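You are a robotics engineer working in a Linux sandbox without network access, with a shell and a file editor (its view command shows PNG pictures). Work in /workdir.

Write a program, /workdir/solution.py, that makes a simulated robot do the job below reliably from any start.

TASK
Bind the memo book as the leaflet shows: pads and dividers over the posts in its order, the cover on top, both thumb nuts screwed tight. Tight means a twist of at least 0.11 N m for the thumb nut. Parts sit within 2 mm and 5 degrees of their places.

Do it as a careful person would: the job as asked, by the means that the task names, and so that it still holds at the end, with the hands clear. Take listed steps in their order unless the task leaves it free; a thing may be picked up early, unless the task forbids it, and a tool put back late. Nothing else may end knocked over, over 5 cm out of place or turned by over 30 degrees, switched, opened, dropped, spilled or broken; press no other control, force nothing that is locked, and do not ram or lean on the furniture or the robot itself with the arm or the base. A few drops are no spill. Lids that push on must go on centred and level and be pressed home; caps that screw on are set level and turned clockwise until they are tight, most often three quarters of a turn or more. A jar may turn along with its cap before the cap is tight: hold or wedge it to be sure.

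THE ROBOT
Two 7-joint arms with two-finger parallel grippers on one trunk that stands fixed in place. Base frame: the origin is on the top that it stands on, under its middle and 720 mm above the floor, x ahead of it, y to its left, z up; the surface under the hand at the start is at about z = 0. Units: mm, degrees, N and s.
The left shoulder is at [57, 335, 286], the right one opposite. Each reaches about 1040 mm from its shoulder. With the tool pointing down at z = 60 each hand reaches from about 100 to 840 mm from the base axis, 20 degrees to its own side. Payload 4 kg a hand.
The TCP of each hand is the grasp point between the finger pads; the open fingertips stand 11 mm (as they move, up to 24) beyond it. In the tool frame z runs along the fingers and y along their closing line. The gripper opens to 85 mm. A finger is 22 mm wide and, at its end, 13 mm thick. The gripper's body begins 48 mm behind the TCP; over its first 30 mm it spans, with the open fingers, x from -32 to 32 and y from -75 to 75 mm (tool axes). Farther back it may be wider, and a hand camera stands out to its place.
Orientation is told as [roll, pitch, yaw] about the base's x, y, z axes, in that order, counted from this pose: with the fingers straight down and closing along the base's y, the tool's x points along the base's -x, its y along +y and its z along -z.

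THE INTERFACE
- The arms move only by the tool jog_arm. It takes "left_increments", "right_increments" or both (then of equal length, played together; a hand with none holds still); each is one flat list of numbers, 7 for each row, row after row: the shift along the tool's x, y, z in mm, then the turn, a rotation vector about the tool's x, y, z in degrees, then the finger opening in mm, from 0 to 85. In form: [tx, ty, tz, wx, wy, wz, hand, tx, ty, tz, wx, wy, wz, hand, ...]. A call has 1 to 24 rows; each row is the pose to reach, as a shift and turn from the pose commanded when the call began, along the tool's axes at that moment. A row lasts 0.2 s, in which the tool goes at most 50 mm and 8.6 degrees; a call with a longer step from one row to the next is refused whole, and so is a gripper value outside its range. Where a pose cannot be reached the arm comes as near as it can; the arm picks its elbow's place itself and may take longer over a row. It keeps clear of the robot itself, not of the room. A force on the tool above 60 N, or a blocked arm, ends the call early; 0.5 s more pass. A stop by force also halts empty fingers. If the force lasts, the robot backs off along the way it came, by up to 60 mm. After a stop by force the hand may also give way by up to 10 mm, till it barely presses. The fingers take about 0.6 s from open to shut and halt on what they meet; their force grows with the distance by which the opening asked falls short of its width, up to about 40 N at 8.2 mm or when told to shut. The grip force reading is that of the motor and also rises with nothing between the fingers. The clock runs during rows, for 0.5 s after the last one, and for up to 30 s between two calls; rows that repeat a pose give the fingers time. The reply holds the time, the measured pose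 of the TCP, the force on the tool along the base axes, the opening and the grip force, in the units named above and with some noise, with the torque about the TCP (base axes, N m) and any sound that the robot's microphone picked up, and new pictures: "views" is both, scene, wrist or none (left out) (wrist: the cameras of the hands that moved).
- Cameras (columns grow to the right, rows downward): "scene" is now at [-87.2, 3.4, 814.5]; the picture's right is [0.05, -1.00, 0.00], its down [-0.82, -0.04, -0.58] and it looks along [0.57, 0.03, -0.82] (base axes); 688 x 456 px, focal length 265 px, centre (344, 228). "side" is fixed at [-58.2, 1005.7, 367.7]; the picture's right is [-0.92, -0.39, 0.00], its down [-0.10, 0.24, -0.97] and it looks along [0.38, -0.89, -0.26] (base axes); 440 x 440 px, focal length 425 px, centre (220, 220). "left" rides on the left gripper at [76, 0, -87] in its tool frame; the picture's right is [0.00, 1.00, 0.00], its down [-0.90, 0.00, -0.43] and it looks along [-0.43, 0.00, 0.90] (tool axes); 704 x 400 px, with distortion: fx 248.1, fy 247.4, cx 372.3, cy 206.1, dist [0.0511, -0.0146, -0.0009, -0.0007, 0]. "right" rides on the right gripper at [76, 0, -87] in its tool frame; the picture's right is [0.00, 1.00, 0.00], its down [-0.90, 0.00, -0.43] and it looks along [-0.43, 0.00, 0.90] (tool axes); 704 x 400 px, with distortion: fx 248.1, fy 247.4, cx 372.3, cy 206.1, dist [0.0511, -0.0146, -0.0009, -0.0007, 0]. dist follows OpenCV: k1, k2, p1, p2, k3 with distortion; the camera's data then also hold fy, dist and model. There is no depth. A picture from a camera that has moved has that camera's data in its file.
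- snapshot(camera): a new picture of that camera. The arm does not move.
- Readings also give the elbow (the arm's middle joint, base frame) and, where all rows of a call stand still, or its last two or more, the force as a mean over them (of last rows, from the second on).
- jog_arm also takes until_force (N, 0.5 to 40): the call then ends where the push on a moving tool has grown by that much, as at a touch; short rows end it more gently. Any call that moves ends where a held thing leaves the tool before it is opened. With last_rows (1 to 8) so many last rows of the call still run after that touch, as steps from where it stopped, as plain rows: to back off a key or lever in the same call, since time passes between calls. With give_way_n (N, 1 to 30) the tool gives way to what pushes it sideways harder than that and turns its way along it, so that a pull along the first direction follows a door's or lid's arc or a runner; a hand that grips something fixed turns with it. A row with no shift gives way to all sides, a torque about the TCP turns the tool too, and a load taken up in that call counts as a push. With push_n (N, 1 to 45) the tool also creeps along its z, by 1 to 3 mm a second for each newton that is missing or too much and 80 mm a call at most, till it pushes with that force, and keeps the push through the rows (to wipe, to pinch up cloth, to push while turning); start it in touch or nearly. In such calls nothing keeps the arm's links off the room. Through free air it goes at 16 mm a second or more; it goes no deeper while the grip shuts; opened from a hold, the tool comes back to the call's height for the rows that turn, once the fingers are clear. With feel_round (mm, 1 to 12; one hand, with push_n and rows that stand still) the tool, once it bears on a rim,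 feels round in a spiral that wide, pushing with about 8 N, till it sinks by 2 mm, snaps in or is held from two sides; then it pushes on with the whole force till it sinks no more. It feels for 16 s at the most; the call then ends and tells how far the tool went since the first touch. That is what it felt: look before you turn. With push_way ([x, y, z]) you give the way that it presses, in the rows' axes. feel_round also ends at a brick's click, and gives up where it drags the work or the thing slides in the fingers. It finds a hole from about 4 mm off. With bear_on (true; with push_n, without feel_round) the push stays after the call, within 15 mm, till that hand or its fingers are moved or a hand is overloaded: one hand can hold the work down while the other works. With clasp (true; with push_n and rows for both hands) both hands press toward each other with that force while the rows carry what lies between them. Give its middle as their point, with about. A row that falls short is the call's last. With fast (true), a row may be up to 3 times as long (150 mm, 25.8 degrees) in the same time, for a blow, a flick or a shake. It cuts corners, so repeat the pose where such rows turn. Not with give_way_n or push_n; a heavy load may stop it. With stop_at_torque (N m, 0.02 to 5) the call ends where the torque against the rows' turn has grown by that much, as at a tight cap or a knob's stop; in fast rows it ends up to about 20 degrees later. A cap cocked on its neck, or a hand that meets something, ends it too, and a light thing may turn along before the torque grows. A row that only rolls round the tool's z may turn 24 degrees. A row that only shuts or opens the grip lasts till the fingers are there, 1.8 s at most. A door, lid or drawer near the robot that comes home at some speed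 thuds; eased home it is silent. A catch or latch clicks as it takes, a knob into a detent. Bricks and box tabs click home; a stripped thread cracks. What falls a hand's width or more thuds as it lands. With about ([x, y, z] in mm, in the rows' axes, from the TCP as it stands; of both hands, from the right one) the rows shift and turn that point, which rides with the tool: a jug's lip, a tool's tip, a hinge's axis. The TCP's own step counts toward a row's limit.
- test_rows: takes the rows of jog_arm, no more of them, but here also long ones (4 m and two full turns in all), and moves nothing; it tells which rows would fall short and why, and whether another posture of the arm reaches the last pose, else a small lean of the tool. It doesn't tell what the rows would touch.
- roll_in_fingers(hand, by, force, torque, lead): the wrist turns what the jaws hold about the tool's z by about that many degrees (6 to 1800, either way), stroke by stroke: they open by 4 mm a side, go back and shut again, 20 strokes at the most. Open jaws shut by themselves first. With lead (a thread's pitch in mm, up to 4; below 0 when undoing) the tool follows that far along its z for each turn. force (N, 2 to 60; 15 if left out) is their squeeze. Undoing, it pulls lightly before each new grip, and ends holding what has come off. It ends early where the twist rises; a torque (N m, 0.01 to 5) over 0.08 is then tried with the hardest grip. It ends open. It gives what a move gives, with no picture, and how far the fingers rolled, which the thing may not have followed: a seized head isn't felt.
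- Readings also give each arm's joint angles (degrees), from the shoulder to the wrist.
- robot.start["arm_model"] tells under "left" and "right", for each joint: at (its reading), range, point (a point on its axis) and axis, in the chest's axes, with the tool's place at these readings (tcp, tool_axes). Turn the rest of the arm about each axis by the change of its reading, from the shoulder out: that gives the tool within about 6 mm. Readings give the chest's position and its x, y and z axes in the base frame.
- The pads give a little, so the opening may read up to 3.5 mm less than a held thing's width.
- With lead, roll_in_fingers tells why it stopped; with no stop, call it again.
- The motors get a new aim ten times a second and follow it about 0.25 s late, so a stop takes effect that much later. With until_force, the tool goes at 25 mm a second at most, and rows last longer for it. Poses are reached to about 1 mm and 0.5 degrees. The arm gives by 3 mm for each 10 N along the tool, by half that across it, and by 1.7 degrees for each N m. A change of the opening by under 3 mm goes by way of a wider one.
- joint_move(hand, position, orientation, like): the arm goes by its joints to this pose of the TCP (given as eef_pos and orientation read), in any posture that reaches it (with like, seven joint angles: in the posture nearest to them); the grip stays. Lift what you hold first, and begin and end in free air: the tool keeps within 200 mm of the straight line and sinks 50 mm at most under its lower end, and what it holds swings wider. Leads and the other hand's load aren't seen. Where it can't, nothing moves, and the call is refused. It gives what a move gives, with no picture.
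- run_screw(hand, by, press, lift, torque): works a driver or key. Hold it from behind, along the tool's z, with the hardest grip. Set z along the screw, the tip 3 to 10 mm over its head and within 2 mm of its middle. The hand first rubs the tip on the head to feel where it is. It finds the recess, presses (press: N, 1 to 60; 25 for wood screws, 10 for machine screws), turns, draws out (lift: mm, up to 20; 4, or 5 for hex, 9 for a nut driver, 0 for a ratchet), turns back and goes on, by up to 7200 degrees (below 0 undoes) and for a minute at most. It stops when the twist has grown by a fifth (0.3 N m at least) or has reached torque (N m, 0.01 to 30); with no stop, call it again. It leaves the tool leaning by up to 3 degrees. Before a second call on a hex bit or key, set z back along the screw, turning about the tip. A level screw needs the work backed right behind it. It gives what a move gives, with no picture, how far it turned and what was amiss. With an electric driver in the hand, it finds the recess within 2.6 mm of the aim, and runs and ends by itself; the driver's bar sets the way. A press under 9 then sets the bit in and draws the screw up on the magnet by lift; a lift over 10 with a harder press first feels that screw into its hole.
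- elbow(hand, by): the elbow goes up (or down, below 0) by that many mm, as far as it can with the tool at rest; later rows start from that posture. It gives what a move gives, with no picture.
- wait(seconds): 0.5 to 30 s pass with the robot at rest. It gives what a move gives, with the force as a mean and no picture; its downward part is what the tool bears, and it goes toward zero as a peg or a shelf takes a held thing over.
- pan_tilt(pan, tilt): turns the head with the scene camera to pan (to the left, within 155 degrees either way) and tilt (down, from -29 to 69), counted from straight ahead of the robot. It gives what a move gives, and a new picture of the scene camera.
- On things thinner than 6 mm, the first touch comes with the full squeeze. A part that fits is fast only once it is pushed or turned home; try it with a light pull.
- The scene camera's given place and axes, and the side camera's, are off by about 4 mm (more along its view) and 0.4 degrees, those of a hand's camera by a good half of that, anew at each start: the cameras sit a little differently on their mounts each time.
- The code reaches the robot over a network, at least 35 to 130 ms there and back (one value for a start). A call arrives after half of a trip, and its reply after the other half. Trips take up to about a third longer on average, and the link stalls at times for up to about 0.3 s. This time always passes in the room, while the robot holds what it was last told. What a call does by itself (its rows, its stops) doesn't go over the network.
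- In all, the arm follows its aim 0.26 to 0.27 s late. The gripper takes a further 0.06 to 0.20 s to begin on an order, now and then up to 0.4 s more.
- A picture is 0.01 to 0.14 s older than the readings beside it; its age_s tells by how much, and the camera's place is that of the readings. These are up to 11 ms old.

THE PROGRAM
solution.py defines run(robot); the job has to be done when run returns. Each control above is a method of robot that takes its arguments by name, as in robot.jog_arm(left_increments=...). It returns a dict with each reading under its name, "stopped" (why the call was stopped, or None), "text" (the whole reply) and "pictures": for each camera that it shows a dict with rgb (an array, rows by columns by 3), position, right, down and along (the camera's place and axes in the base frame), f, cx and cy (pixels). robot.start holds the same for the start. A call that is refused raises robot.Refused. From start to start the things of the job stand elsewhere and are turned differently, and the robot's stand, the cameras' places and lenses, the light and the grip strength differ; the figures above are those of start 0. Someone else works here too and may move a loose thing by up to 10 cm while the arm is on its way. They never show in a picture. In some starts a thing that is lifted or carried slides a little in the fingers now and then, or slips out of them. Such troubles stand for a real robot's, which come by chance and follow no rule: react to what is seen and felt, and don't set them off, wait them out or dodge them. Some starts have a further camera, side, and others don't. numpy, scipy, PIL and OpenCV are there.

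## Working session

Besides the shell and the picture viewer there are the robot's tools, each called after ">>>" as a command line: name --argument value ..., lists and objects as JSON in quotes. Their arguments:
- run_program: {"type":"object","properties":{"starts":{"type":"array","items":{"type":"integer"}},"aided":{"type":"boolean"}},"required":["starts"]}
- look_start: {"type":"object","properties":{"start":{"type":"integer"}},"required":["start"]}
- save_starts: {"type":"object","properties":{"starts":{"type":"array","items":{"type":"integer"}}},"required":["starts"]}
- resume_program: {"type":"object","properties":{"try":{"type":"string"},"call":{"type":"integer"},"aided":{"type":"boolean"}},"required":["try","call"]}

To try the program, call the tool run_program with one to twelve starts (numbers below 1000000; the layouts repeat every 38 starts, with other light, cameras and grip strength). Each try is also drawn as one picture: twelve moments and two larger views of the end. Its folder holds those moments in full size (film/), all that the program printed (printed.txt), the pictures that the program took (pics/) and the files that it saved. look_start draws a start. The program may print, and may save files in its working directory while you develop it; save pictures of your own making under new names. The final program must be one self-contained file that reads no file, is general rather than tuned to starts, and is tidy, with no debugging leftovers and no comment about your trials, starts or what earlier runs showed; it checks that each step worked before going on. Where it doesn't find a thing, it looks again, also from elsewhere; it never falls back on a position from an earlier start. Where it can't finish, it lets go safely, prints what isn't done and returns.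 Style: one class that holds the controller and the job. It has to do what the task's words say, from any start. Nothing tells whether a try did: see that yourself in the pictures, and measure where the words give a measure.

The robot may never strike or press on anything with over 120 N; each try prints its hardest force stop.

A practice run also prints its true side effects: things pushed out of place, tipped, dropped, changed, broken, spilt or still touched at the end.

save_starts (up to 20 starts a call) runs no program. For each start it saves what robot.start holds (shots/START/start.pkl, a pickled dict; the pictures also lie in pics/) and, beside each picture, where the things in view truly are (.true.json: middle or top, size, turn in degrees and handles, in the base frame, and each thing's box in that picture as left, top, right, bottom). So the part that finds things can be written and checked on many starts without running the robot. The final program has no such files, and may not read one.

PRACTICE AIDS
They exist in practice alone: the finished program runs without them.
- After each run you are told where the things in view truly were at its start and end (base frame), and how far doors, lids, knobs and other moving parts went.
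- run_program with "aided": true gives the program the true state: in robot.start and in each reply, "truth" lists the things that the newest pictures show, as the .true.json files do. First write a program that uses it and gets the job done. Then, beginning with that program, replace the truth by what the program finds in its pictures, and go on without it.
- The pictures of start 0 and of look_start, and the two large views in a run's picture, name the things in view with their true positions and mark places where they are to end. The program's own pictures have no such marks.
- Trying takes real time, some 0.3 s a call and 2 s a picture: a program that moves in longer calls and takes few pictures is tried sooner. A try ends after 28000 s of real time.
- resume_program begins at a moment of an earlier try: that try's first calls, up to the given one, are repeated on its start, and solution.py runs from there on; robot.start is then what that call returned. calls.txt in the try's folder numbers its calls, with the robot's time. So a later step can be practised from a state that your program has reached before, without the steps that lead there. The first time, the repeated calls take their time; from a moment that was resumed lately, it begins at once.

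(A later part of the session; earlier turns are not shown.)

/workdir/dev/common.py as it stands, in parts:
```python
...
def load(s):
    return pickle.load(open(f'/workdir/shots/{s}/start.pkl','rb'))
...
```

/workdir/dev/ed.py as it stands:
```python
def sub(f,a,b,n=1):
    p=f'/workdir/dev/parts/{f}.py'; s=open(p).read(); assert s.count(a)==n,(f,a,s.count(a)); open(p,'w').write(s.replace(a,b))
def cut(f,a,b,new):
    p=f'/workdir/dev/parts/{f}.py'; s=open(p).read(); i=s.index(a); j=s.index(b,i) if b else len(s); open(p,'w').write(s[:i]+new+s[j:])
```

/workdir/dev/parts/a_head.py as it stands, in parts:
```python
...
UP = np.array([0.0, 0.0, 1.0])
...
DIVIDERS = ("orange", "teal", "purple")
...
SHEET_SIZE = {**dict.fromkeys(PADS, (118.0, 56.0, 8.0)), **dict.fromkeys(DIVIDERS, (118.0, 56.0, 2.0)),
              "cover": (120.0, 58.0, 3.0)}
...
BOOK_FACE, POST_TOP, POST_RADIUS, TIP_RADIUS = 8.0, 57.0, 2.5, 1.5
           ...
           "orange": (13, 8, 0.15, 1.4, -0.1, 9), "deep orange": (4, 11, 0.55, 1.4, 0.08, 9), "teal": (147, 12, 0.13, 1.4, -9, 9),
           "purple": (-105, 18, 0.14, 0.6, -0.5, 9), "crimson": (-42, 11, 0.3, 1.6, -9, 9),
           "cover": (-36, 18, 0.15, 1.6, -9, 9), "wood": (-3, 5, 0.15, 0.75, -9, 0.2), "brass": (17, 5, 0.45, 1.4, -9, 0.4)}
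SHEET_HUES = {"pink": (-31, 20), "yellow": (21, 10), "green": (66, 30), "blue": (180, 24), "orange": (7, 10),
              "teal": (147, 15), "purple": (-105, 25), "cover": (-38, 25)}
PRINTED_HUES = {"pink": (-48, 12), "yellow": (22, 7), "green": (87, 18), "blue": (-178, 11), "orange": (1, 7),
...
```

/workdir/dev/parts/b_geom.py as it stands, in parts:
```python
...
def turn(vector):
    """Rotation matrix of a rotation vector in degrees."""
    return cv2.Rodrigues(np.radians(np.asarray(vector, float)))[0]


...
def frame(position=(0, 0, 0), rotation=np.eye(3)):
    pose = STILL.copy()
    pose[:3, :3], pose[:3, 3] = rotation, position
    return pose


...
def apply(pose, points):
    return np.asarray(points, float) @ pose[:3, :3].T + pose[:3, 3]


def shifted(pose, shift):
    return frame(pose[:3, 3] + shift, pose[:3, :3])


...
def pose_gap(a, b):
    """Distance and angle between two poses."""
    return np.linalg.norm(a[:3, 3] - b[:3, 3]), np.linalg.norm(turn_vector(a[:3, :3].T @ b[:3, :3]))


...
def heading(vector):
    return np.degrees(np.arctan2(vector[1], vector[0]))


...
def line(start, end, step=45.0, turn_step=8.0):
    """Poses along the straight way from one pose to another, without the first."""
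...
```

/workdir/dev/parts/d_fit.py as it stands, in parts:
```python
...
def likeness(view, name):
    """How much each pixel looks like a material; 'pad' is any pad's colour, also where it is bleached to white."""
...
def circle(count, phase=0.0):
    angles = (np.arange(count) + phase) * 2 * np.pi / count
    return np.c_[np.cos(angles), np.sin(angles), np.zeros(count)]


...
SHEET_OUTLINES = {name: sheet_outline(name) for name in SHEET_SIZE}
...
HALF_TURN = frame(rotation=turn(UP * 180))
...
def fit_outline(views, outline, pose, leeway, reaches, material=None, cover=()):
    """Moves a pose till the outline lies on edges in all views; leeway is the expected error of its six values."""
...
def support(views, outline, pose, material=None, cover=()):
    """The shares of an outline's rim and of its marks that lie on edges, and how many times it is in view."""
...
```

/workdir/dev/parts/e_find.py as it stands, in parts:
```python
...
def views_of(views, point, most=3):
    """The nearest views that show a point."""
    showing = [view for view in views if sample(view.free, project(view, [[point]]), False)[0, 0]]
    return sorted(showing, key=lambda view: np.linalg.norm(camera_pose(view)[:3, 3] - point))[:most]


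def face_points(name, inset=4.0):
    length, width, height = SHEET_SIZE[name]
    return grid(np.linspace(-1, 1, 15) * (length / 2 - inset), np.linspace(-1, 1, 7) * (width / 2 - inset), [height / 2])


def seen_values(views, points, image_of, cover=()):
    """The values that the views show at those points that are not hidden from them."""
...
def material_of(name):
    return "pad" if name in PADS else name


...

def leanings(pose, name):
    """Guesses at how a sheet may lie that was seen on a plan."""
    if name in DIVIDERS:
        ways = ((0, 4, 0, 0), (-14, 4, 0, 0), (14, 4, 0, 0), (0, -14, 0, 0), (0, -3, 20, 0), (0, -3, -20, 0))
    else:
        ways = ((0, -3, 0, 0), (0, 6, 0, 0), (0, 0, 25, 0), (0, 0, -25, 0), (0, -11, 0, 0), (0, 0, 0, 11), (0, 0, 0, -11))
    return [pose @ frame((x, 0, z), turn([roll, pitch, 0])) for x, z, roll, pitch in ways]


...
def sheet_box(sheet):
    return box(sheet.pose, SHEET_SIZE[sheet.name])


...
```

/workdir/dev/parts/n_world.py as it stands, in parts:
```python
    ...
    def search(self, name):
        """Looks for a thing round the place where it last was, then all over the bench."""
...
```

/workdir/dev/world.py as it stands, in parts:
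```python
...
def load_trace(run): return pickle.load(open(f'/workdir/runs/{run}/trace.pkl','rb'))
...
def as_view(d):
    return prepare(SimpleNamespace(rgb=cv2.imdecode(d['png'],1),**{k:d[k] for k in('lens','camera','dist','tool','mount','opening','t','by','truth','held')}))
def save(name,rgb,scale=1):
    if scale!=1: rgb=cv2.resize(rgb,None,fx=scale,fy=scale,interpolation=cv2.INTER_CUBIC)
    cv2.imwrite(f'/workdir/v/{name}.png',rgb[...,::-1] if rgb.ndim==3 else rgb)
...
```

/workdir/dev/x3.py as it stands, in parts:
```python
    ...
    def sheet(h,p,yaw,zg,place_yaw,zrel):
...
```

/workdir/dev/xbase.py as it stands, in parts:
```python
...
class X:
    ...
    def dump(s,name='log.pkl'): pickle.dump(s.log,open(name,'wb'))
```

```bash
cd /workdir; cat > dev/t40.py <<'E'
import glob,re
rows=[]
for f in sorted(glob.glob('/workdir/runs/0[12]*/log.txt')):
    L=open(f).read().split('\n'); inb=False
    for i,l in enumerate(L):
        if re.match(r'\s*[\d.]+\s+lies_bound',l): inb=True; fits=[]; thr='slide_down' in ''.join(L[i-4:i])
        elif inb and ' fit ' in l: fits.append(l)
        elif inb and '=lies_bound' in l:
            inb=False; s=[float(re.search(r' s([\d.]+)',x).group(1)) for x in fits]
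            rows.append((s[-1] if s else -1,f.split('/')[-2],l.split()[0],l.split()[-1],thr,s,fits[-1].split('fit')[1][:90] if fits else ''))
rows.sort()
print(len(rows))
for r in rows[:22]: print(r)
import numpy as np
print(np.percentile([r[0] for r in rows],[1,2,5,10,25,50]))
print([r for r in rows if not r[4]])
E
python3 dev/t40.py
```

```text
507
(0.0, '015_start44', '240.9', 'False', True, [0.0], ' orange(289.3,180.4,17.9 y-90 t0.4) s0.00  err[ 0.4 -0.1  0.9]y0t0')
(0.0, '022_start58', '414.4', 'False', False, [0.0, 0.0, 0.0], ' orange(288.8,-218.9,17.2 y-91 t2.1) s0.00  err[ -19.3 -105.4    6.3]y-3t-7')
(0.0, '024_start29', '1147.3', 'False', False, [0.0, 0.0, 0.0], ' blue(288.0,178.9,32.8 y-89 t8.3) s0.00  err[-1.  -0.1  0.8]y1t8')
(0.0, '024_start29', '1280.0', 'False', False, [0.0, 0.0, 0.0], ' cover(288.1,178.8,41.6 y-89 t2.1) s0.00  err[-64.9 -77.2  31.6]y7t-10')
(0.0, '024_start29', '843.2', 'False', False, [0.0, 0.0, 0.0], ' green(291.1,178.7,25.0 y-90 t8.0) s0.00  err[ 2.1 -0.3  3. ]y-0t8')
(0.0, '024_start29', '971.4', 'False', False, [0.0, 0.0, 0.0], ' purple(289.0,178.8,36.7 y-90 t0.9) s0.00  err[-0.  -0.7  9.8]y0t1')
(0.0, '024_start33', '574.4', 'False', False, [0.0, 0.0, 0.0], ' teal(290.4,-120.3,25.7 y-90 t0.5) s0.00  err[ 0.3 -0.8  8.7]y-0t0')
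(0.0, '024_start33', '784.5', 'False', False, [0.0, 0.0, 0.0], ' green(287.6,-118.3,30.8 y-91 t6.4) s0.00  err[-3.4  1.7  8.8]y-1t6')
(0.0, '024_start36', '1082.8', 'False', False, [0.0, 0.0, 0.0], ' blue(285.8,-117.5,43.6 y-90 t9.7) s0.00  err[-4.2  3.5 11.6]y0t10')
(0.0, '024_start36', '1242.9', 'False', False, [0.0, 0.0, 0.0], ' cover(291.3,-120.5,40.3 y-91 t2.7) s0.00  err[-48.7 -92.5  31.3]y-20t-4')
(0.0, '024_start36', '180.0', 'False', False, [0.0, 0.0, 0.0], ' pink(289.6,-120.0,9.4 y-90 t12.1) s0.00  err[-20.4 -97.  -23.6]y-17t-15')
(0.0, '024_start36', '349.3', 'False', False, [0.0, 0.0, 0.0], ' orange(290.6,-121.0,15.3 y-90 t0.9) s0.00  err[ -20.4 -111.5    3.2]y-2t-6')
(0.0, '024_start36', '476.2', 'False', False, [0.0, 0.0, 0.0], ' yellow(290.9,-119.3,14.0 y-90 t7.8) s0.00  err[-0.1  0.7  2. ]y-0t8')
(0.0, '024_start36', '729.1', 'False', False, [0.0, 0.0, 0.0], ' green(294.8,-119.6,31.2 y-90 t10.0) s0.00  err[3.8 1.4 9.2]y-0t10')
(0.0, '024_start37', '209.7', 'False', False, [0.0, 0.0, 0.0], ' pink(291.1,180.2,11.0 y-90 t10.2) s0.00  err[  14.1 -122.8    1. ]y39t5')
(0.0, '024_start37', '381.8', 'False', False, [0.0, 0.0, 0.0], ' orange(290.0,179.8,16.2 y-90 t2.4) s0.00  err[   1.1 -115.7    6.3]y3t-6')
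(0.0, '024_start37', '520.8', 'False', False, [0.07, 0.12, 0.0], ' yellow(291.0,178.7,12.7 y-91 t10.6) s0.00  err[ 2.  -0.3  0.7]y-1t11')
(0.0, '024_start37', '649.4', 'False', False, [0.0, 0.0, 0.0], ' teal(292.0,179.2,28.0 y-90 t11.6) s0.00  err[ 2.9  0.7 10.9]y-0t12')
(0.0, '024_start37', '828.9', 'False', False, [0.0, 0.0, 0.0], ' green(292.7,179.1,26.2 y-90 t9.3) s0.00  err[2.7 0.1 4.2]y0t9')
(0.0, '024_start72', '1170.4', 'False', False, [0.0, 0.0, 0.0], ' purple(289.9,179.2,34.7 y-90 t0.4) s0.00  err[-0.  -1.3  7.7]y0t0')
(0.0, '024_start72', '1356.5', 'False', False, [0.0, 0.0, 0.0], ' blue(291.2,179.7,35.1 y-90 t1.4) s0.00  err[1.2 0.7 3.1]y0t1')
(0.0, '024_start72', '423.2', 'False', False, [0.0, 0.0, 0.0], ' orange(289.1,180.4,15.8 y-90 t1.0) s0.00  err[  10.1 -124.1    3.8]y5t-15')
[0.    0.    0.    0.266 0.87  0.88 ]
[(0.0, '022_start58', '414.4', 'False', False, [0.0, 0.0, 0.0], ' orange(288.8,-218.9,17.2 y-91 t2.1) s0.00  err[ -19.3 -105.4    6.3]y-3t-7'), (0.0, '024_start29', '1147.3', 'False', False, [0.0, 0.0, 0.0], ' blue(288.0,178.9,32.8 y-89 t8.3) s0.00  err[-1.  -0.1  0.8]y1t8'), (0.0, '024_start29', '1280.0', 'False', False, [0.0, 0.0, 0.0], ' cover(288.1,178.8,41.6 y-89 t2.1) s0.00  err[-64.9 -77.2  31.6]y7t-10'), (0.0, '024_start29', '843.2', 'False', False, [0.0, 0.0, 0.0], ' green(291.1,178.7,25.0 y-90 t8.0) s0.00  err[ 2.1 -0.3  3. ]y-0t8'), (0.0, '024_start29', '971.4', 'False', False, [0.0, 0.0, 0.0], ' purple(289.0,178.8,36.7 y-90 t0.9) s0.00  err[-0.  -0.7  9.8]y0t1'), (0.0, '024_start33', '574.4', 'False', False, [0.0, 0.0, 0.0], ' teal(290.4,-120.3,25.7 y-90 t0.5) s0.00  err[ 0.3 -0.8  8.7]y-0t0'), (0.0, '024_start33', '784.5', 'False', False, [0.0, 0.0, 0.0], ' green(287.6,-118.3,30.8 y-91 t6.4) s0.00  err[-3.4  1.7  8.8]y-1t6'), (0.0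, '024_start36', '1082.8', 'False', False, [0.0, 0.0, 0.0], ' blue(285.8,-117.5,43.6 y-90 t9.7) s0.00  err[-4.2  3.5 11.6]y0t10'), (0.0, '024_start36', '1242.9', 'False', False, [0.0, 0.0, 0.0], ' cover(291.3,-120.5,40.3 y-91 t2.7) s0.00  err[-48.7 -92.5  31.3]y-20t-4'), (0.0, '024_start36', '180.0', 'False', False, [0.0, 0.0, 0.0], ' pink(289.6,-120.0,9.4 y-90 t12.1) s0.00  err[-20.4 -97.  -23.6]y-17t-15'), (0.0, '024_start36', '349.3', 'False', False, [0.0, 0.0, 0.0], ' orange(290.6,-121.0,15.3 y-90 t0.9) s0.00  err[ -20.4 -111.5    3.2]y-2t-6'), (0.0, '024_start36', '476.2', 'False', False, [0.0, 0.0, 0.0], ' yellow(290.9,-119.3,14.0 y-90 t7.8) s0.00  err[-0.1  0.7  2. ]y-0t8'), (0.0, '024_start36', '729.1', 'False', False, [0.0, 0.0, 0.0], ' green(294.8,-119.6,31.2 y-90 t10.0) s0.00  err[3.8 1.4 9.2]y-0t10'), (0.0, '024_start37', '209.7', 'False', False, [0.0, 0.0, 0.0], ' pink(291.1,180.2,11.0 y-90 t10.2) s0.00  err[  14.1 -122.8    1. ]y39t5'), (0.0, '024_start37', '381.8', 'False', False, [0.0, 0.0, 0.0], ' orange(290.0,179.8,16.2 y-90 t2.4) s0.00  err[   1.1 -115.7    6.3]y3t-6'), (0.0, '024_start37', '520.8', 'False', False, [0.07, 0.12, 0.0], ' yellow(291.0,178.7,12.7 y-91 t10.6) s0.00  err[ 2.  -0.3  0.7]y-1t11'), (0.0, '024_start37', '649.4', 'False', False, [0.0, 0.0, 0.0], ' teal(292.0,179.2,28.0 y-90 t11.6) s0.00  err[ 2.9  0.7 10.9]y-0t12'), (0.0, '024_start37', '828.9', 'False', False, [0.0, 0.0, 0.0], ' green(292.7,179.1,26.2 y-90 t9.3) s0.00  err[2.7 0.1 4.2]y0t9'), (0.0, '024_start72', '1170.4', 'False', False, [0.0, 0.0, 0.0], ' purple(289.9,179.2,34.7 y-90 t0.4) s0.00  err[-0.  -1.3  7.7]y0t0'), (0.0, '024_start72', '1356.5', 'False', False, [0.0, 0.0, 0.0], ' blue(291.2,179.7,35.1 y-90 t1.4) s0.00  err[1.2 0.7 3.1]y0t1'), (0.0, '024_start72', '423.2',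 'False', False, [0.0, 0.0, 0.0], ' orange(289.1,180.4,15.8 y-90 t1.0) s0.00  err[  10.1 -124.1    3.8]y5t-15'), (0.0, '024_start72', '781.8', 'False', False, [0.0, 0.0, 0.0], ' teal(289.7,178.2,25.9 y-94 t9.1) s0.00  err[ 0.3 -1.2  8. ]y-4t9'), (0.0, '024_start72', '907.3', 'False', False, [0.0, 0.0, 0.0], ' green(286.2,179.3,32.1 y-90 t10.9) s0.00  err[-2.8 -1.7 10.1]y0t11'), (0.0, '024_start84', '1077.7', 'False', False, [0.0, 0.0, 0.0], ' purple(290.8,-119.9,34.7 y-90 t0.6) s0.00  err[-0.2  1.6  7.8]y0t1'), (0.0, '024_start84', '1360.3', 'False', False, [0.0, 0.0, 0.0], ' cover(291.5,-120.4,41.1 y-89 t2.5) s0.00  err[-60.5 -75.4  34.1]y4t-10'), (0.0, '024_start84', '178.1', 'False', False, [0.0, 0.0, 0.0], ' pink(288.4,-120.6,14.8 y-89 t8.0) s0.00  err[-39.6 -79.6   2.8]y-24t-10'), (0.0, '024_start84', '800.9', 'False', False, [0.0, 0.0, 0.0], ' green(292.8,-119.9,20.5 y-91 t9.1) s0.00  err[ 1.8  1.1 -1.5]y-1t9'), (0.01, '024_start68', '795.9', 'False', False, [0.0, 0.0, 0.01], ' green(294.0,-19.1,28.8 y90 t12.0) s0.01  err[ 3.  -0.1  6.8]y-180t12'), (0.02, '024_start29', '521.2', 'False', False, [0.04, 0.02, 0.02], ' yellow(293.9,176.2,34.6 y-88 t10.2) s0.02  err[ 3.9 -3.8 22.6]y3t10'), (0.02, '024_start72', '215.9', 'False', False, [0.02, 0.02, 0.02], ' pink(292.1,179.1,14.6 y-91 t11.4) s0.02  err[ -8.9 -93.9   2.6]y33t4'), (0.02, '028_start248', '157.7', 'False', False, [0.04, 0.12, 0.02], ' pink(286.9,-222.1,25.2 y90 t11.5) s0.02  err[-21.1 -43.1 -35.8]y152t12'), (0.03, '024_start29', '696.0', 'False', False, [0.03, 0.02, 0.03], ' teal(289.4,179.0,26.9 y-89 t1.8) s0.03  err[-0.5 -0.4  9.7]y1t2'), (0.03, '024_start33', '452.6', 'False', False, [0.03, 0.03, 0.03], ' yellow(287.4,-123.2,33.6 y-90 t10.9) s0.03  err[-3.6 -3.2 21.6]y-0t11'), (0.03, '024_start72', '601.6',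 'False', False, [0.02, 0.01, 0.03], ' yellow(290.2,180.0,13.9 y-91 t2.0) s0.03  err[ 1.2 -0.   1.9]y-1t2'), (0.03, '024_start84', '301.6', 'False', False, [0.02, 0.02, 0.03], ' orange(289.7,-120.6,15.7 y90 t4.0) s0.03  err[ 12.7 -88.1   3.5]y-177t-5'), (0.04, '022_start57', '212.7', 'False', False, [0.04, 0.07, 0.04], ' orange(290.0,-119.4,14.1 y-90 t1.6) s0.04  err[ 18.  -83.9   0.1]y16t-8'), (0.06, '024_start33', '189.7', 'False', False, [0.08, 0.0, 0.06], ' pink(290.5,-120.7,5.7 y-90 t9.5) s0.06  err[-31.5 -74.7 -31.3]y15t-26'), (0.07, '024_start29', '204.6', 'False', False, [0.02, 0.04, 0.07], ' pink(289.7,179.5,13.3 y-89 t12.1) s0.07  err[ 33.7 -57.5 -18.7]y-57t-17'), (0.08, '024_start33', '312.7', 'False', False, [0.06, 0.07, 0.08], ' orange(291.5,-119.5,16.6 y-90 t1.3) s0.08  err[ 12.5 -77.    1.5]y26t-10'), (0.08, '024_start36', '892.5', 'False', False, [0.06, 0.06, 0.08], ' purple(290.3,-120.9,35.5 y-89 t1.9) s0.08  err[-0.6 -0.4  8.4]y1t2'), (0.08, '024_start84', '424.6', 'False', False, [0.08, 0.12, 0.08], ' yellow(294.2,-121.1,32.4 y90 t11.9) s0.08  err[ 4.2 -1.1 20.4]y180t12'), (0.12, '024_start36', '602.6', 'False', False, [0.09, 0.12, 0.12], ' teal(290.3,-121.0,27.5 y-89 t1.7) s0.12  err[ 0.4 -0.5 10.6]y1t2'), (0.13, '024_start29', '385.3', 'False', False, [0.11, 0.11, 0.13], ' orange(290.8,180.7,17.5 y89 t1.1) s0.13  err[ 10.9 -55.8   1.6]y-164t-11'), (0.13, '024_start84', '585.9', 'False', False, [0.11, 0.1, 0.13], ' teal(291.0,-121.1,27.9 y-90 t2.8) s0.13  err[-0.  -0.6 11.2]y-0t3'), (0.16, '023_start99', '319.2', 'False', False, [0.15, 0.15, 0.16], ' teal(291.3,180.8,24.6 y-90 t1.8) s0.16  err[ 0.3 -0.7  7.8]y-0t2'), (0.22, '024_start68', '574.6', 'False', False, [0.29, 0.3, 0.22], ' yellow(291.9,-19.9,15.8 y-90 t11.4) s0.22  err[ 0.9 -0.9  3.8]y-0t11'),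 (0.23, '024_start33', '1016.1', 'False', False, [0.15, 0.15, 0.23], ' blue(296.0,-122.0,41.8 y-90 t11.2) s0.23  err[ 6.  -2.  10.8]y-1t11'), (0.23, '024_start35', '227.6', 'False', False, [0.07, 0.03, 0.23], ' pink(288.6,-19.3,13.3 y-90 t9.0) s0.23  err[ -6.4 -50.3 -24.7]y17t-55'), (0.24, '024_start68', '454.1', 'False', False, [0.19, 0.18, 0.24], ' orange(291.8,-18.9,16.6 y90 t3.8) s0.24  err[ 14.8 -30.4  -0.3]y175t4'), (0.26, '024_start72', '1470.1', 'False', False, [0.23, 0.23, 0.26], ' cover(288.3,183.9,49.4 y88 t7.4) s0.26  err[-12.7 -15.1  -7.6]y172t-10'), (0.27, '024_start33', '903.7', 'False', False, [0.26, 0.22, 0.27], ' purple(291.3,-120.2,35.5 y-90 t0.3) s0.27  err[ 0.4 -0.7  8.5]y0t0'), (0.34, '024_start68', '194.7', 'False', False, [0.28, 0.44, 0.34], ' pink(290.3,-18.5,31.5 y-85 t1.1) s0.34  err[12.3 -2.5  0.5]y-0t-35'), (0.39, '024_start68', '682.1', 'False', False, [0.37, 0.23, 0.39], ' teal(286.2,-20.6,37.5 y-102 t7.5) s0.39  err[-5.1 -1.  20.8]y-11t7'), (0.5, '028_start265', '703.4', 'True', False, [0.42, 0.5], ' purple(291.0,181.5,36.2 y-90 t2.5) s0.50  err[ 1.  -0.   9.4]y0t2'), (0.55, '024_start84', '1204.0', 'False', False, [0.44, 0.52, 0.55], ' blue(288.3,-121.5,55.3 y91 t11.5) s0.55  err[-1.7 21.5  2.3]y180t-14'), (0.9, '015_start40', '491.1', 'True', False, [0.91, 0.9], ' blue(290.3,-119.8,42.9 y-90 t0.4) s0.90  err[0.3 0.2 1.9]y0t0')]
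```

```bash
cd /workdir; cat >> dev/t40.py <<'E'
print('-----')
T=[r for r in rows if r[3]=='True']
print(len(T)); 
for r in T[:14]: print(r[1:3],r[5],r[6][:50])
E
python3 dev/t40.py | sed -n '/-----/,$p'
```

```text
-----
452
('028_start265', '703.4') [0.42, 0.5]  purple(291.0,181.5,36.2 y-90 t2.5) s0.50  err[ 1.
('022_start18', '287.8') [0.86, 0.71]  orange(289.8,179.9,18.1 y-90 t0.4) s0.71  err[0.7
('012_start4', '189.9') [0.72]  orange(289.7,-220.3,18.1 y-90 t1.2) s0.72  err[-0
('017_start79', '962.9') [0.71, 0.72]  cover(293.5,-319.5,49.8 y-91 t10.4) s0.72  err[ 2
('012_start0', '187.7') [0.73]  orange(290.6,79.3,17.8 y-90 t0.5) s0.73  err[-0.3
('028_start236', '244.1') [0.75]  orange(289.0,-119.6,18.1 y-90 t0.6) s0.75  err[ 0
('017_start165', '235.3') [0.76]  orange(289.2,-420.4,18.3 y-90 t0.3) s0.76  err[0.
('024_start36', '416.6') [0.76]  orange(291.0,-119.5,17.4 y-90 t0.1) s0.76  err[-0
('015_start40', '248.4') [0.77]  orange(289.3,-119.5,18.9 y-90 t0.9) s0.77  err[0.
('017_start49', '263.2') [0.77]  orange(289.9,78.6,17.2 y-90 t1.3) s0.77  err[-0.1
('024_start29', '468.0') [0.77]  orange(290.0,179.7,18.7 y-90 t0.7) s0.77  err[0.1
('023_start102', '394.0') [0.78]  teal(290.8,-218.5,28.1 y-90 t0.7) s0.78  err[ 0.7
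('015_start70', '304.2') [0.81]  teal(239.6,131.0,25.7 y-90 t1.5) s0.81  err[-0.4 
('010_start4', '190.5') [0.83]  orange(289.3,-220.0,17.5 y-90 t0.7) s0.83  err[0.
```

```bash
cd /workdir; export OMP_NUM_THREADS=1 OPENBLAS_NUM_THREADS=1; cat > dev/t41.py <<'E'
exec(open('/workdir/dev/world.py').read())
views,worlds=load_trace('028_start246')
d=min(views,key=lambda d:abs(d['t']-736)); print(d['truth'][:4])
for t in (717,733,736,750,753.4,762.6,773,776.2,807):
    d=min(views,key=lambda d:abs(d['t']-t)); v=as_view(d)
    P=frame((125.4,-109.2,19.3),turn(UP*-100)); pts=apply(P,face_points('purple'))
    ti=seen_values([v],pts,lambda v:v.tint); li=seen_values([v],pts,lambda v:v.light); im=seen_values([v],pts,lambda v:v.image)
    if len(ti): print(d['t'],np.percentile(heading(ti.T),[5,50,95]).round(),np.percentile(np.linalg.norm(ti,axis=1),[5,50,95]).round(2),np.percentile(li,[5,50,95]).round(2),np.median(im,axis=0))
views,worlds=load_trace('028_start265'); d=min(views,key=lambda d:abs(d['t']-703.4)); print([t for t in d['truth'] if 'div' in t['name']])
views,worlds=load_trace('028_start236'); d=min(views,key=lambda d:abs(d['t']-428)); print([t for t in d['truth'] if 'pad' in t['name']])
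E
python3 dev/t41.py; ls runs/*/trace.pkl | wc -l; du -sh runs; ls shots | wc -l
```

```text
[{'name': 'punched note pad', 'centre': [289.0, 180.0, 12.0], 'size': [118.0, 56.0, 8.0], 'yaw': -90.0, 'tilt': 0, 'foot_top_z': [8.0, 16.0]}, {'name': 'tab divider', 'centre': [289.0, 174.0, 17.0], 'size': [131.0, 56.0, 2.0], 'yaw': -90.0, 'tilt': 0, 'foot_top_z': [16.0, 18.0]}, {'name': 'punched note pad', 'centre': [289.0, 180.0, 22.0], 'size': [118.0, 56.0, 8.0], 'yaw': -90.0, 'tilt': 0, 'foot_top_z': [18.0, 26.0]}, {'name': 'tab divider', 'centre': [289.0, 173.0, 27.0], 'size': [131.0, 56.0, 2.0], 'yaw': -90.0, 'tilt': 0, 'foot_top_z': [26.0, 28.0]}]
717.7 [-91. -88. -86.] [0.23 0.24 0.25] [0.4 0.4 0.4] [231.33267 179.17651 254.72249]
734.5 [-94. -79. -59.] [0.18 0.22 0.26] [0.29 0.3  0.3 ] [232.4112  187.48642 254.71333]
736.0 [-72. -59. -41.] [0.14 0.2  0.22] [0.23 0.23 0.23] [253.89139 208.13417 254.78947]
751.8 [-87. -74. -57.] [0.19 0.22 0.24] [0.32 0.32 0.32] [237.83394 192.13498 254.69269]
753.4 [-88. -74. -57.] [0.2  0.22 0.25] [0.36 0.37 0.37] [236.45593 189.40207 254.75809]
762.6 [-96. -87. -73.] [0.22 0.25 0.29] [0.38 0.39 0.39] [220.88391 174.95203 254.60806]
774.6 [-90. -79. -63.] [0.2  0.23 0.26] [0.33 0.34 0.34] [230.06618 184.6172  254.79886]
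776.2 [-83. -69. -53.] [0.18 0.2  0.23] [0.41 0.41 0.41] [240.88045 197.02896 254.76227]
807.4 [-76. -63. -48.] [0.13 0.19 0.21] [0.29 0.3  0.3 ] [254.29749 207.8622  254.76794]
[{'name': 'tab divider', 'centre': [290.0, 174.0, 17.0], 'size': [131.0, 56.0, 2.0], 'yaw': -90.0, 'tilt': 0, 'foot_top_z': [16.0, 18.0]}, {'name': 'tab divider', 'centre': [290.0, 175.0, 27.0], 'size': [131.0, 56.0, 2.0], 'yaw': -90.0, 'tilt': 0, 'foot_top_z': [26.0, 28.0]}, {'name': 'tab divider', 'centre': [288.0, 151.0, 49.0], 'size': [131.0, 56.0, 2.0], 'yaw': -93.0, 'tilt': 26, 'foot_top_z': [36.0, 62.0]}]
[{'name': 'punched note pad', 'centre': [289.0, -121.0, 12.0], 'size': [118.0, 56.0, 8.0], 'yaw': -91.0, 'tilt': 0, 'foot_top_z': [8.0, 16.0]}, {'name': 'punched note pad', 'centre': [290.0, -120.0, 22.0], 'size': [118.0, 56.0, 8.0], 'yaw': -91.0, 'tilt': 0, 'foot_top_z': [18.0, 26.0]}, {'name': 'punched note pad', 'centre': [124.0, 117.0, 28.0], 'size': [118.0, 56.0, 8.0], 'yaw': -99.0, 'tilt': 79, 'foot_top_z': [0.0, 57.0]}, {'name': 'punched note pad', 'centre': [473.0, -507.0, 19.0], 'size': [118.0, 56.0, 8.0], 'yaw': 60.0, 'tilt': 13, 'foot_top_z': [0.0, 38.0]}]
68
4.2G	runs
38
```

```bash
cd /workdir; export OMP_NUM_THREADS=1 OPENBLAS_NUM_THREADS=1; cat > dev/t42.py <<'E'
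exec(open('/workdir/dev/world.py').read())
import os
out=[]
runs=sorted(os.path.basename(os.path.dirname(f)) for f in glob.glob('/workdir/runs/*/trace.pkl'))[int(sys.argv[1])::2]
for run in runs:
    try: views,worlds=load_trace(run)
    except Exception as e: print(run,e); continue
    if not worlds: continue
    for d in views:
        if d['camera']=='scene' or not d['truth'] or d['held']: continue
        w=min(worlds,key=lambda w:abs(w['t']-d['t'])); v=None
        things=list(w['sheets'].values())
        if d['bound'] and d['book'] is not None:
            n=d['bound'][-1]; top=BOOK_FACE+sum(SHEET_SIZE[k][2] for k in d['bound'])
        for s in things:
            q=apply(s.pose,[6.5*(s.name in DIVIDERS),0,0])
            if s.score<0.45 or not any(np.linalg.norm(q-t['centre'])<4 for t in d['truth'] if 'pad' in t['name'] or 'divider' in t['name'] or 'front' in t['name']): continue
            dist=np.linalg.norm((d['tool']@d['mount'])[:3,3]-q)
            if dist>420: continue
            v=v or as_view(d)
            pts=apply(s.pose,face_points(s.name,6)); cover=[sheet_box(o) for o in things if o is not s]
            ti=seen_values([v],pts,lambda v:v.tint,cover)
            if len(ti)<60: continue
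            out.append(dict(run=run,t=d['t'],name=s.name,dist=dist,tint=ti,light=seen_values([v],pts,lambda v:v.light,cover),rgb=seen_values([v],pts,lambda v:v.image,cover),
                like=seen_values([v],pts,lambda v:likeness(v,material_of(s.name)),cover).mean()))
pickle.dump(out,open(f'/tmp/col{sys.argv[1]}.pkl','wb')); print(len(out))
E
(time python3 dev/t42.py 0) > /tmp/a.txt 2>&1 & python3 dev/t42.py 1; wait; cat /tmp/a.txt
```

```text
2669
2538

real	3m23.506s
user	3m11.646s
sys	0m3.277s
```

```bash
cd /workdir; export OMP_NUM_THREADS=1 OPENBLAS_NUM_THREADS=1; cat > dev/t43.py <<'E'
exec(open('/workdir/dev/world.py').read())
out=pickle.load(open('/tmp/col0.pkl','rb'))+pickle.load(open('/tmp/col1.pkl','rb'))
import collections
for n in SHEET_SIZE:
    o=[x for x in out if x['name']==n]; lk=np.array([x['like'] for x in o])
    print(n,len(o),'like<0.6: %.3f  <0.3: %.3f'%((lk<0.6).mean(),(lk<0.3).mean()))
    by=collections.defaultdict(list)
    for x in o:
        if x['like']<0.45: by[x['run']].append(x)
    for r,xs in sorted(by.items(),key=lambda kv:-len(kv[1]))[:6]:
        x=min(xs,key=lambda x:abs(x['like']-np.median([y['like'] for y in xs]))); m=np.median(x['tint'],axis=0)
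        print('   ',r,len(xs),'of',sum(y['run']==r for y in o),'t',x['t'],'like %.2f hue %.0f str %.2f light %.2f'%(x['like'],heading(m),np.linalg.norm(m),np.median(x['light'])),np.median(x['rgb'],axis=0).round())
# chart
im=np.full((900,900,3),60,np.uint8); cols=dict(pink=(255,150,200),yellow=(255,255,0),green=(0,255,0),blue=(100,150,255),orange=(255,120,0),teal=(0,255,255),purple=(170,60,255),cover=(200,0,0))
for a in range(0,360,15): cv2.line(im,(450,450),(int(450+600*np.cos(np.radians(a))),int(450-600*np.sin(np.radians(a)))),(80,80,80))
for r in (.1,.2,.3,.5): cv2.circle(im,(450,450),int(r*800),(90,90,90))
for x in out:
    m=np.median(x['tint'],axis=0); cv2.circle(im,(int(450+800*m[0]),int(450-800*m[1])),2,cols[x['name']],-1)
save('chart',im)
E
python3 dev/t43.py
```

```text
pink 465 like<0.6: 0.000  <0.3: 0.000
yellow 550 like<0.6: 0.000  <0.3: 0.000
green 865 like<0.6: 0.001  <0.3: 0.000
blue 745 like<0.6: 0.000  <0.3: 0.000
orange 550 like<0.6: 0.015  <0.3: 0.005
    022_start58 3 of 21 t 194.6 like 0.25 hue -0 str 0.36 light 0.54 [255. 197. 161.]
    012_start0 1 of 8 t 106.0 like 0.39 hue -1 str 0.49 light 0.50 [251. 182. 137.]
    025_start223 1 of 11 t 223.8 like 0.42 hue 23 str 0.68 light 0.23 [255. 235. 109.]
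teal 523 like<0.6: 0.004  <0.3: 0.000
    025_start223 1 of 13 t 454.9 like 0.34 hue 138 str 0.10 light 0.40 [208. 253. 253.]
purple 688 like<0.6: 0.054  <0.3: 0.042
    028_start246 33 of 48 t 606.9 like 0.02 hue -68 str 0.22 light 0.31 [247. 197. 255.]
    022_start52 1 of 18 t 609.8 like 0.38 hue -90 str 0.14 light 0.40 [225. 199. 246.]
cover 821 like<0.6: 0.006  <0.3: 0.002
    017_start48 1 of 8 t 576.0 like 0.01 hue -61 str 0.44 light 0.00 [131.  56.  72.]
    023_start99 1 of 13 t 536.3 like 0.00 hue -81 str 0.23 light 0.20 [198. 115. 132.]
    023_start138 1 of 6 t 249.8 like 0.44 hue -23 str 0.15 light 0.28 [219. 193. 194.]
```

View /workdir/v/chart.png

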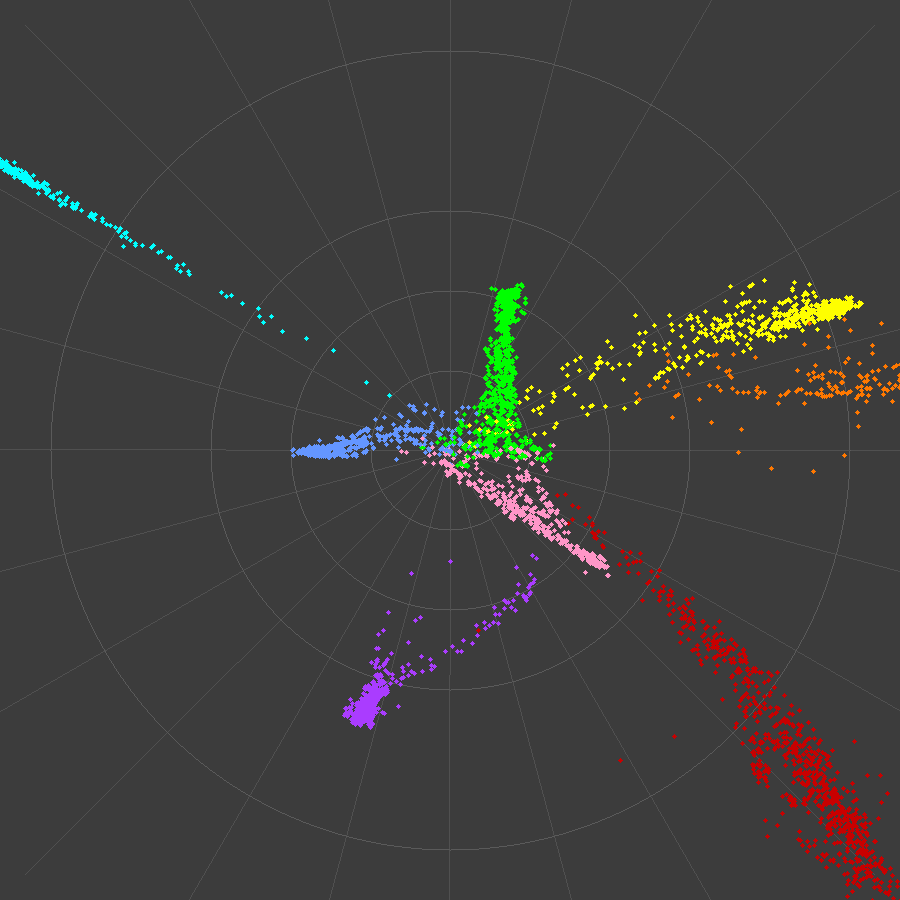

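```bash
cd /workdir; export OMP_NUM_THREADS=1 OPENBLAS_NUM_THREADS=1; cp -r dev/parts /tmp/parts_028; cat > /tmp/e.py <<'E'
exec(open('/workdir/dev/ed.py').read())
sub('a_head','''"purple": (-105, 18, 0.14, 0.6, -0.5, 9), "crimson"''','''"purple": (-105, 18, 0.14, 0.6, -0.5, 9), "pale purple": (-74, 24, 0.12, 0.4, 0.12, 9), "crimson"''')
sub('a_head','''"purple": (-105, 25), "cover"''','''"purple": (-92, 36), "cover"''')
sub('e_find','''def leanings(pose, name):''','''def in_any_light(views, sheet, fit, cover):
    """A fit of a known sheet; where glare spoils its colour, its rim and holes alone may show that it lies where it did."""
    if fit.score > 0.7:
        return fit
    pose = fit_outline(views, SHEET_OUTLINES[sheet.name], sheet.pose, (2, 2, 2, 2, 2, 1.5), (5, 2.5, 2.5), None, cover)
    edges = support(views, SHEET_OUTLINES[sheet.name], pose, None, cover)
    plain = edges.rim > 0.8 and edges.marks > 0.6 and edges.in_view > 0.6
    return SimpleNamespace(name=fit.name, pose=pose, score=0.72) if plain else fit


def leanings(pose, name):''')
E
python3 /tmp/e.py
cat > dev/t44.py <<'E'
exec(open('/workdir/dev/world.py').read())
import os
rng=np.random.default_rng(0); res=[]
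runs=sorted(os.path.basename(os.path.dirname(f)) for f in glob.glob('/workdir/runs/02[2-8]*/trace.pkl'))[int(sys.argv[1])::2]
for run in runs:
    views,worlds=load_trace(run)
    if not worlds: continue
    for d in views[::3]:
        if d['camera']=='scene' or not d['truth'] or d['held']: continue
        w=min(worlds,key=lambda w:abs(w['t']-d['t'])); v=None
        things=list(w['sheets'].values())
        for s in things:
            q=apply(s.pose,[6.5*(s.name in DIVIDERS),0,0])
            if s.score<0.45 or not any(np.linalg.norm(q-t['centre'])<4 for t in d['truth'] if 'pad' in t['name'] or 'divider' in t['name'] or 'front' in t['name']): continue
            if np.linalg.norm((d['tool']@d['mount'])[:3,3]-q)>300: continue
            v=v or as_view(d)
            if not views_of([v],q): continue
            for kind in ('true','moved','moved','turned'):
                P=s.pose if kind=='true' else shifted(s.pose,turn(UP*rng.uniform(0,360))@[rng.uniform(7,60),0,0]) if kind=='moved' else s.pose@HALF_TURN
                pose=fit_outline([v],SHEET_OUTLINES[s.name],P,(2,2,2,2,2,1.5),(5,2.5,2.5),None,())
                e=support([v],SHEET_OUTLINES[s.name],pose,None,())
                res.append((kind,s.name,e.rim,e.marks,e.in_view,pose_gap(pose,s.pose)[0]))
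pickle.dump(res,open(f'/tmp/bl{sys.argv[1]}.pkl','wb'))
E
python3 dev/t44.py 0 & python3 dev/t44.py 1; wait
python3 - <<'E'
import pickle,numpy as np
r=pickle.load(open('/tmp/bl0.pkl','rb'))+pickle.load(open('/tmp/bl1.pkl','rb'))
for k in('true','moved','turned'):
    a=np.array([x[2:] for x in r if x[0]==k and x[4]>0.6 and (k!='moved' or x[5]>4)])
    print(k,len(a),'rim',np.percentile(a[:,0],[1,10,50,90,99,100]).round(2),'marks',np.percentile(a[:,1],[1,10,50,90,99,100]).round(2),'pass',((a[:,0]>.8)&(a[:,1]>.6)).mean())
print([x for x in r if x[0]!='true' and x[2]>.8 and x[3]>.6 and x[4]>.6 and (x[0]=='turned' or x[5]>4)][:10])
E
```

```text
true 836 rim [0.54 0.75 0.93 0.95 0.96 0.96] marks [0.28 0.65 0.89 0.94 0.96 0.96] pass 0.8373205741626795
moved 1635 rim [0.03 0.1  0.26 0.54 0.75 0.88] marks [0.   0.01 0.16 0.33 0.52 0.72] pass 0.0
turned 839 rim [0.47 0.71 0.88 0.95 0.95 0.95] marks [0.   0.   0.15 0.25 0.33 0.45] pass 0.0
[]
```

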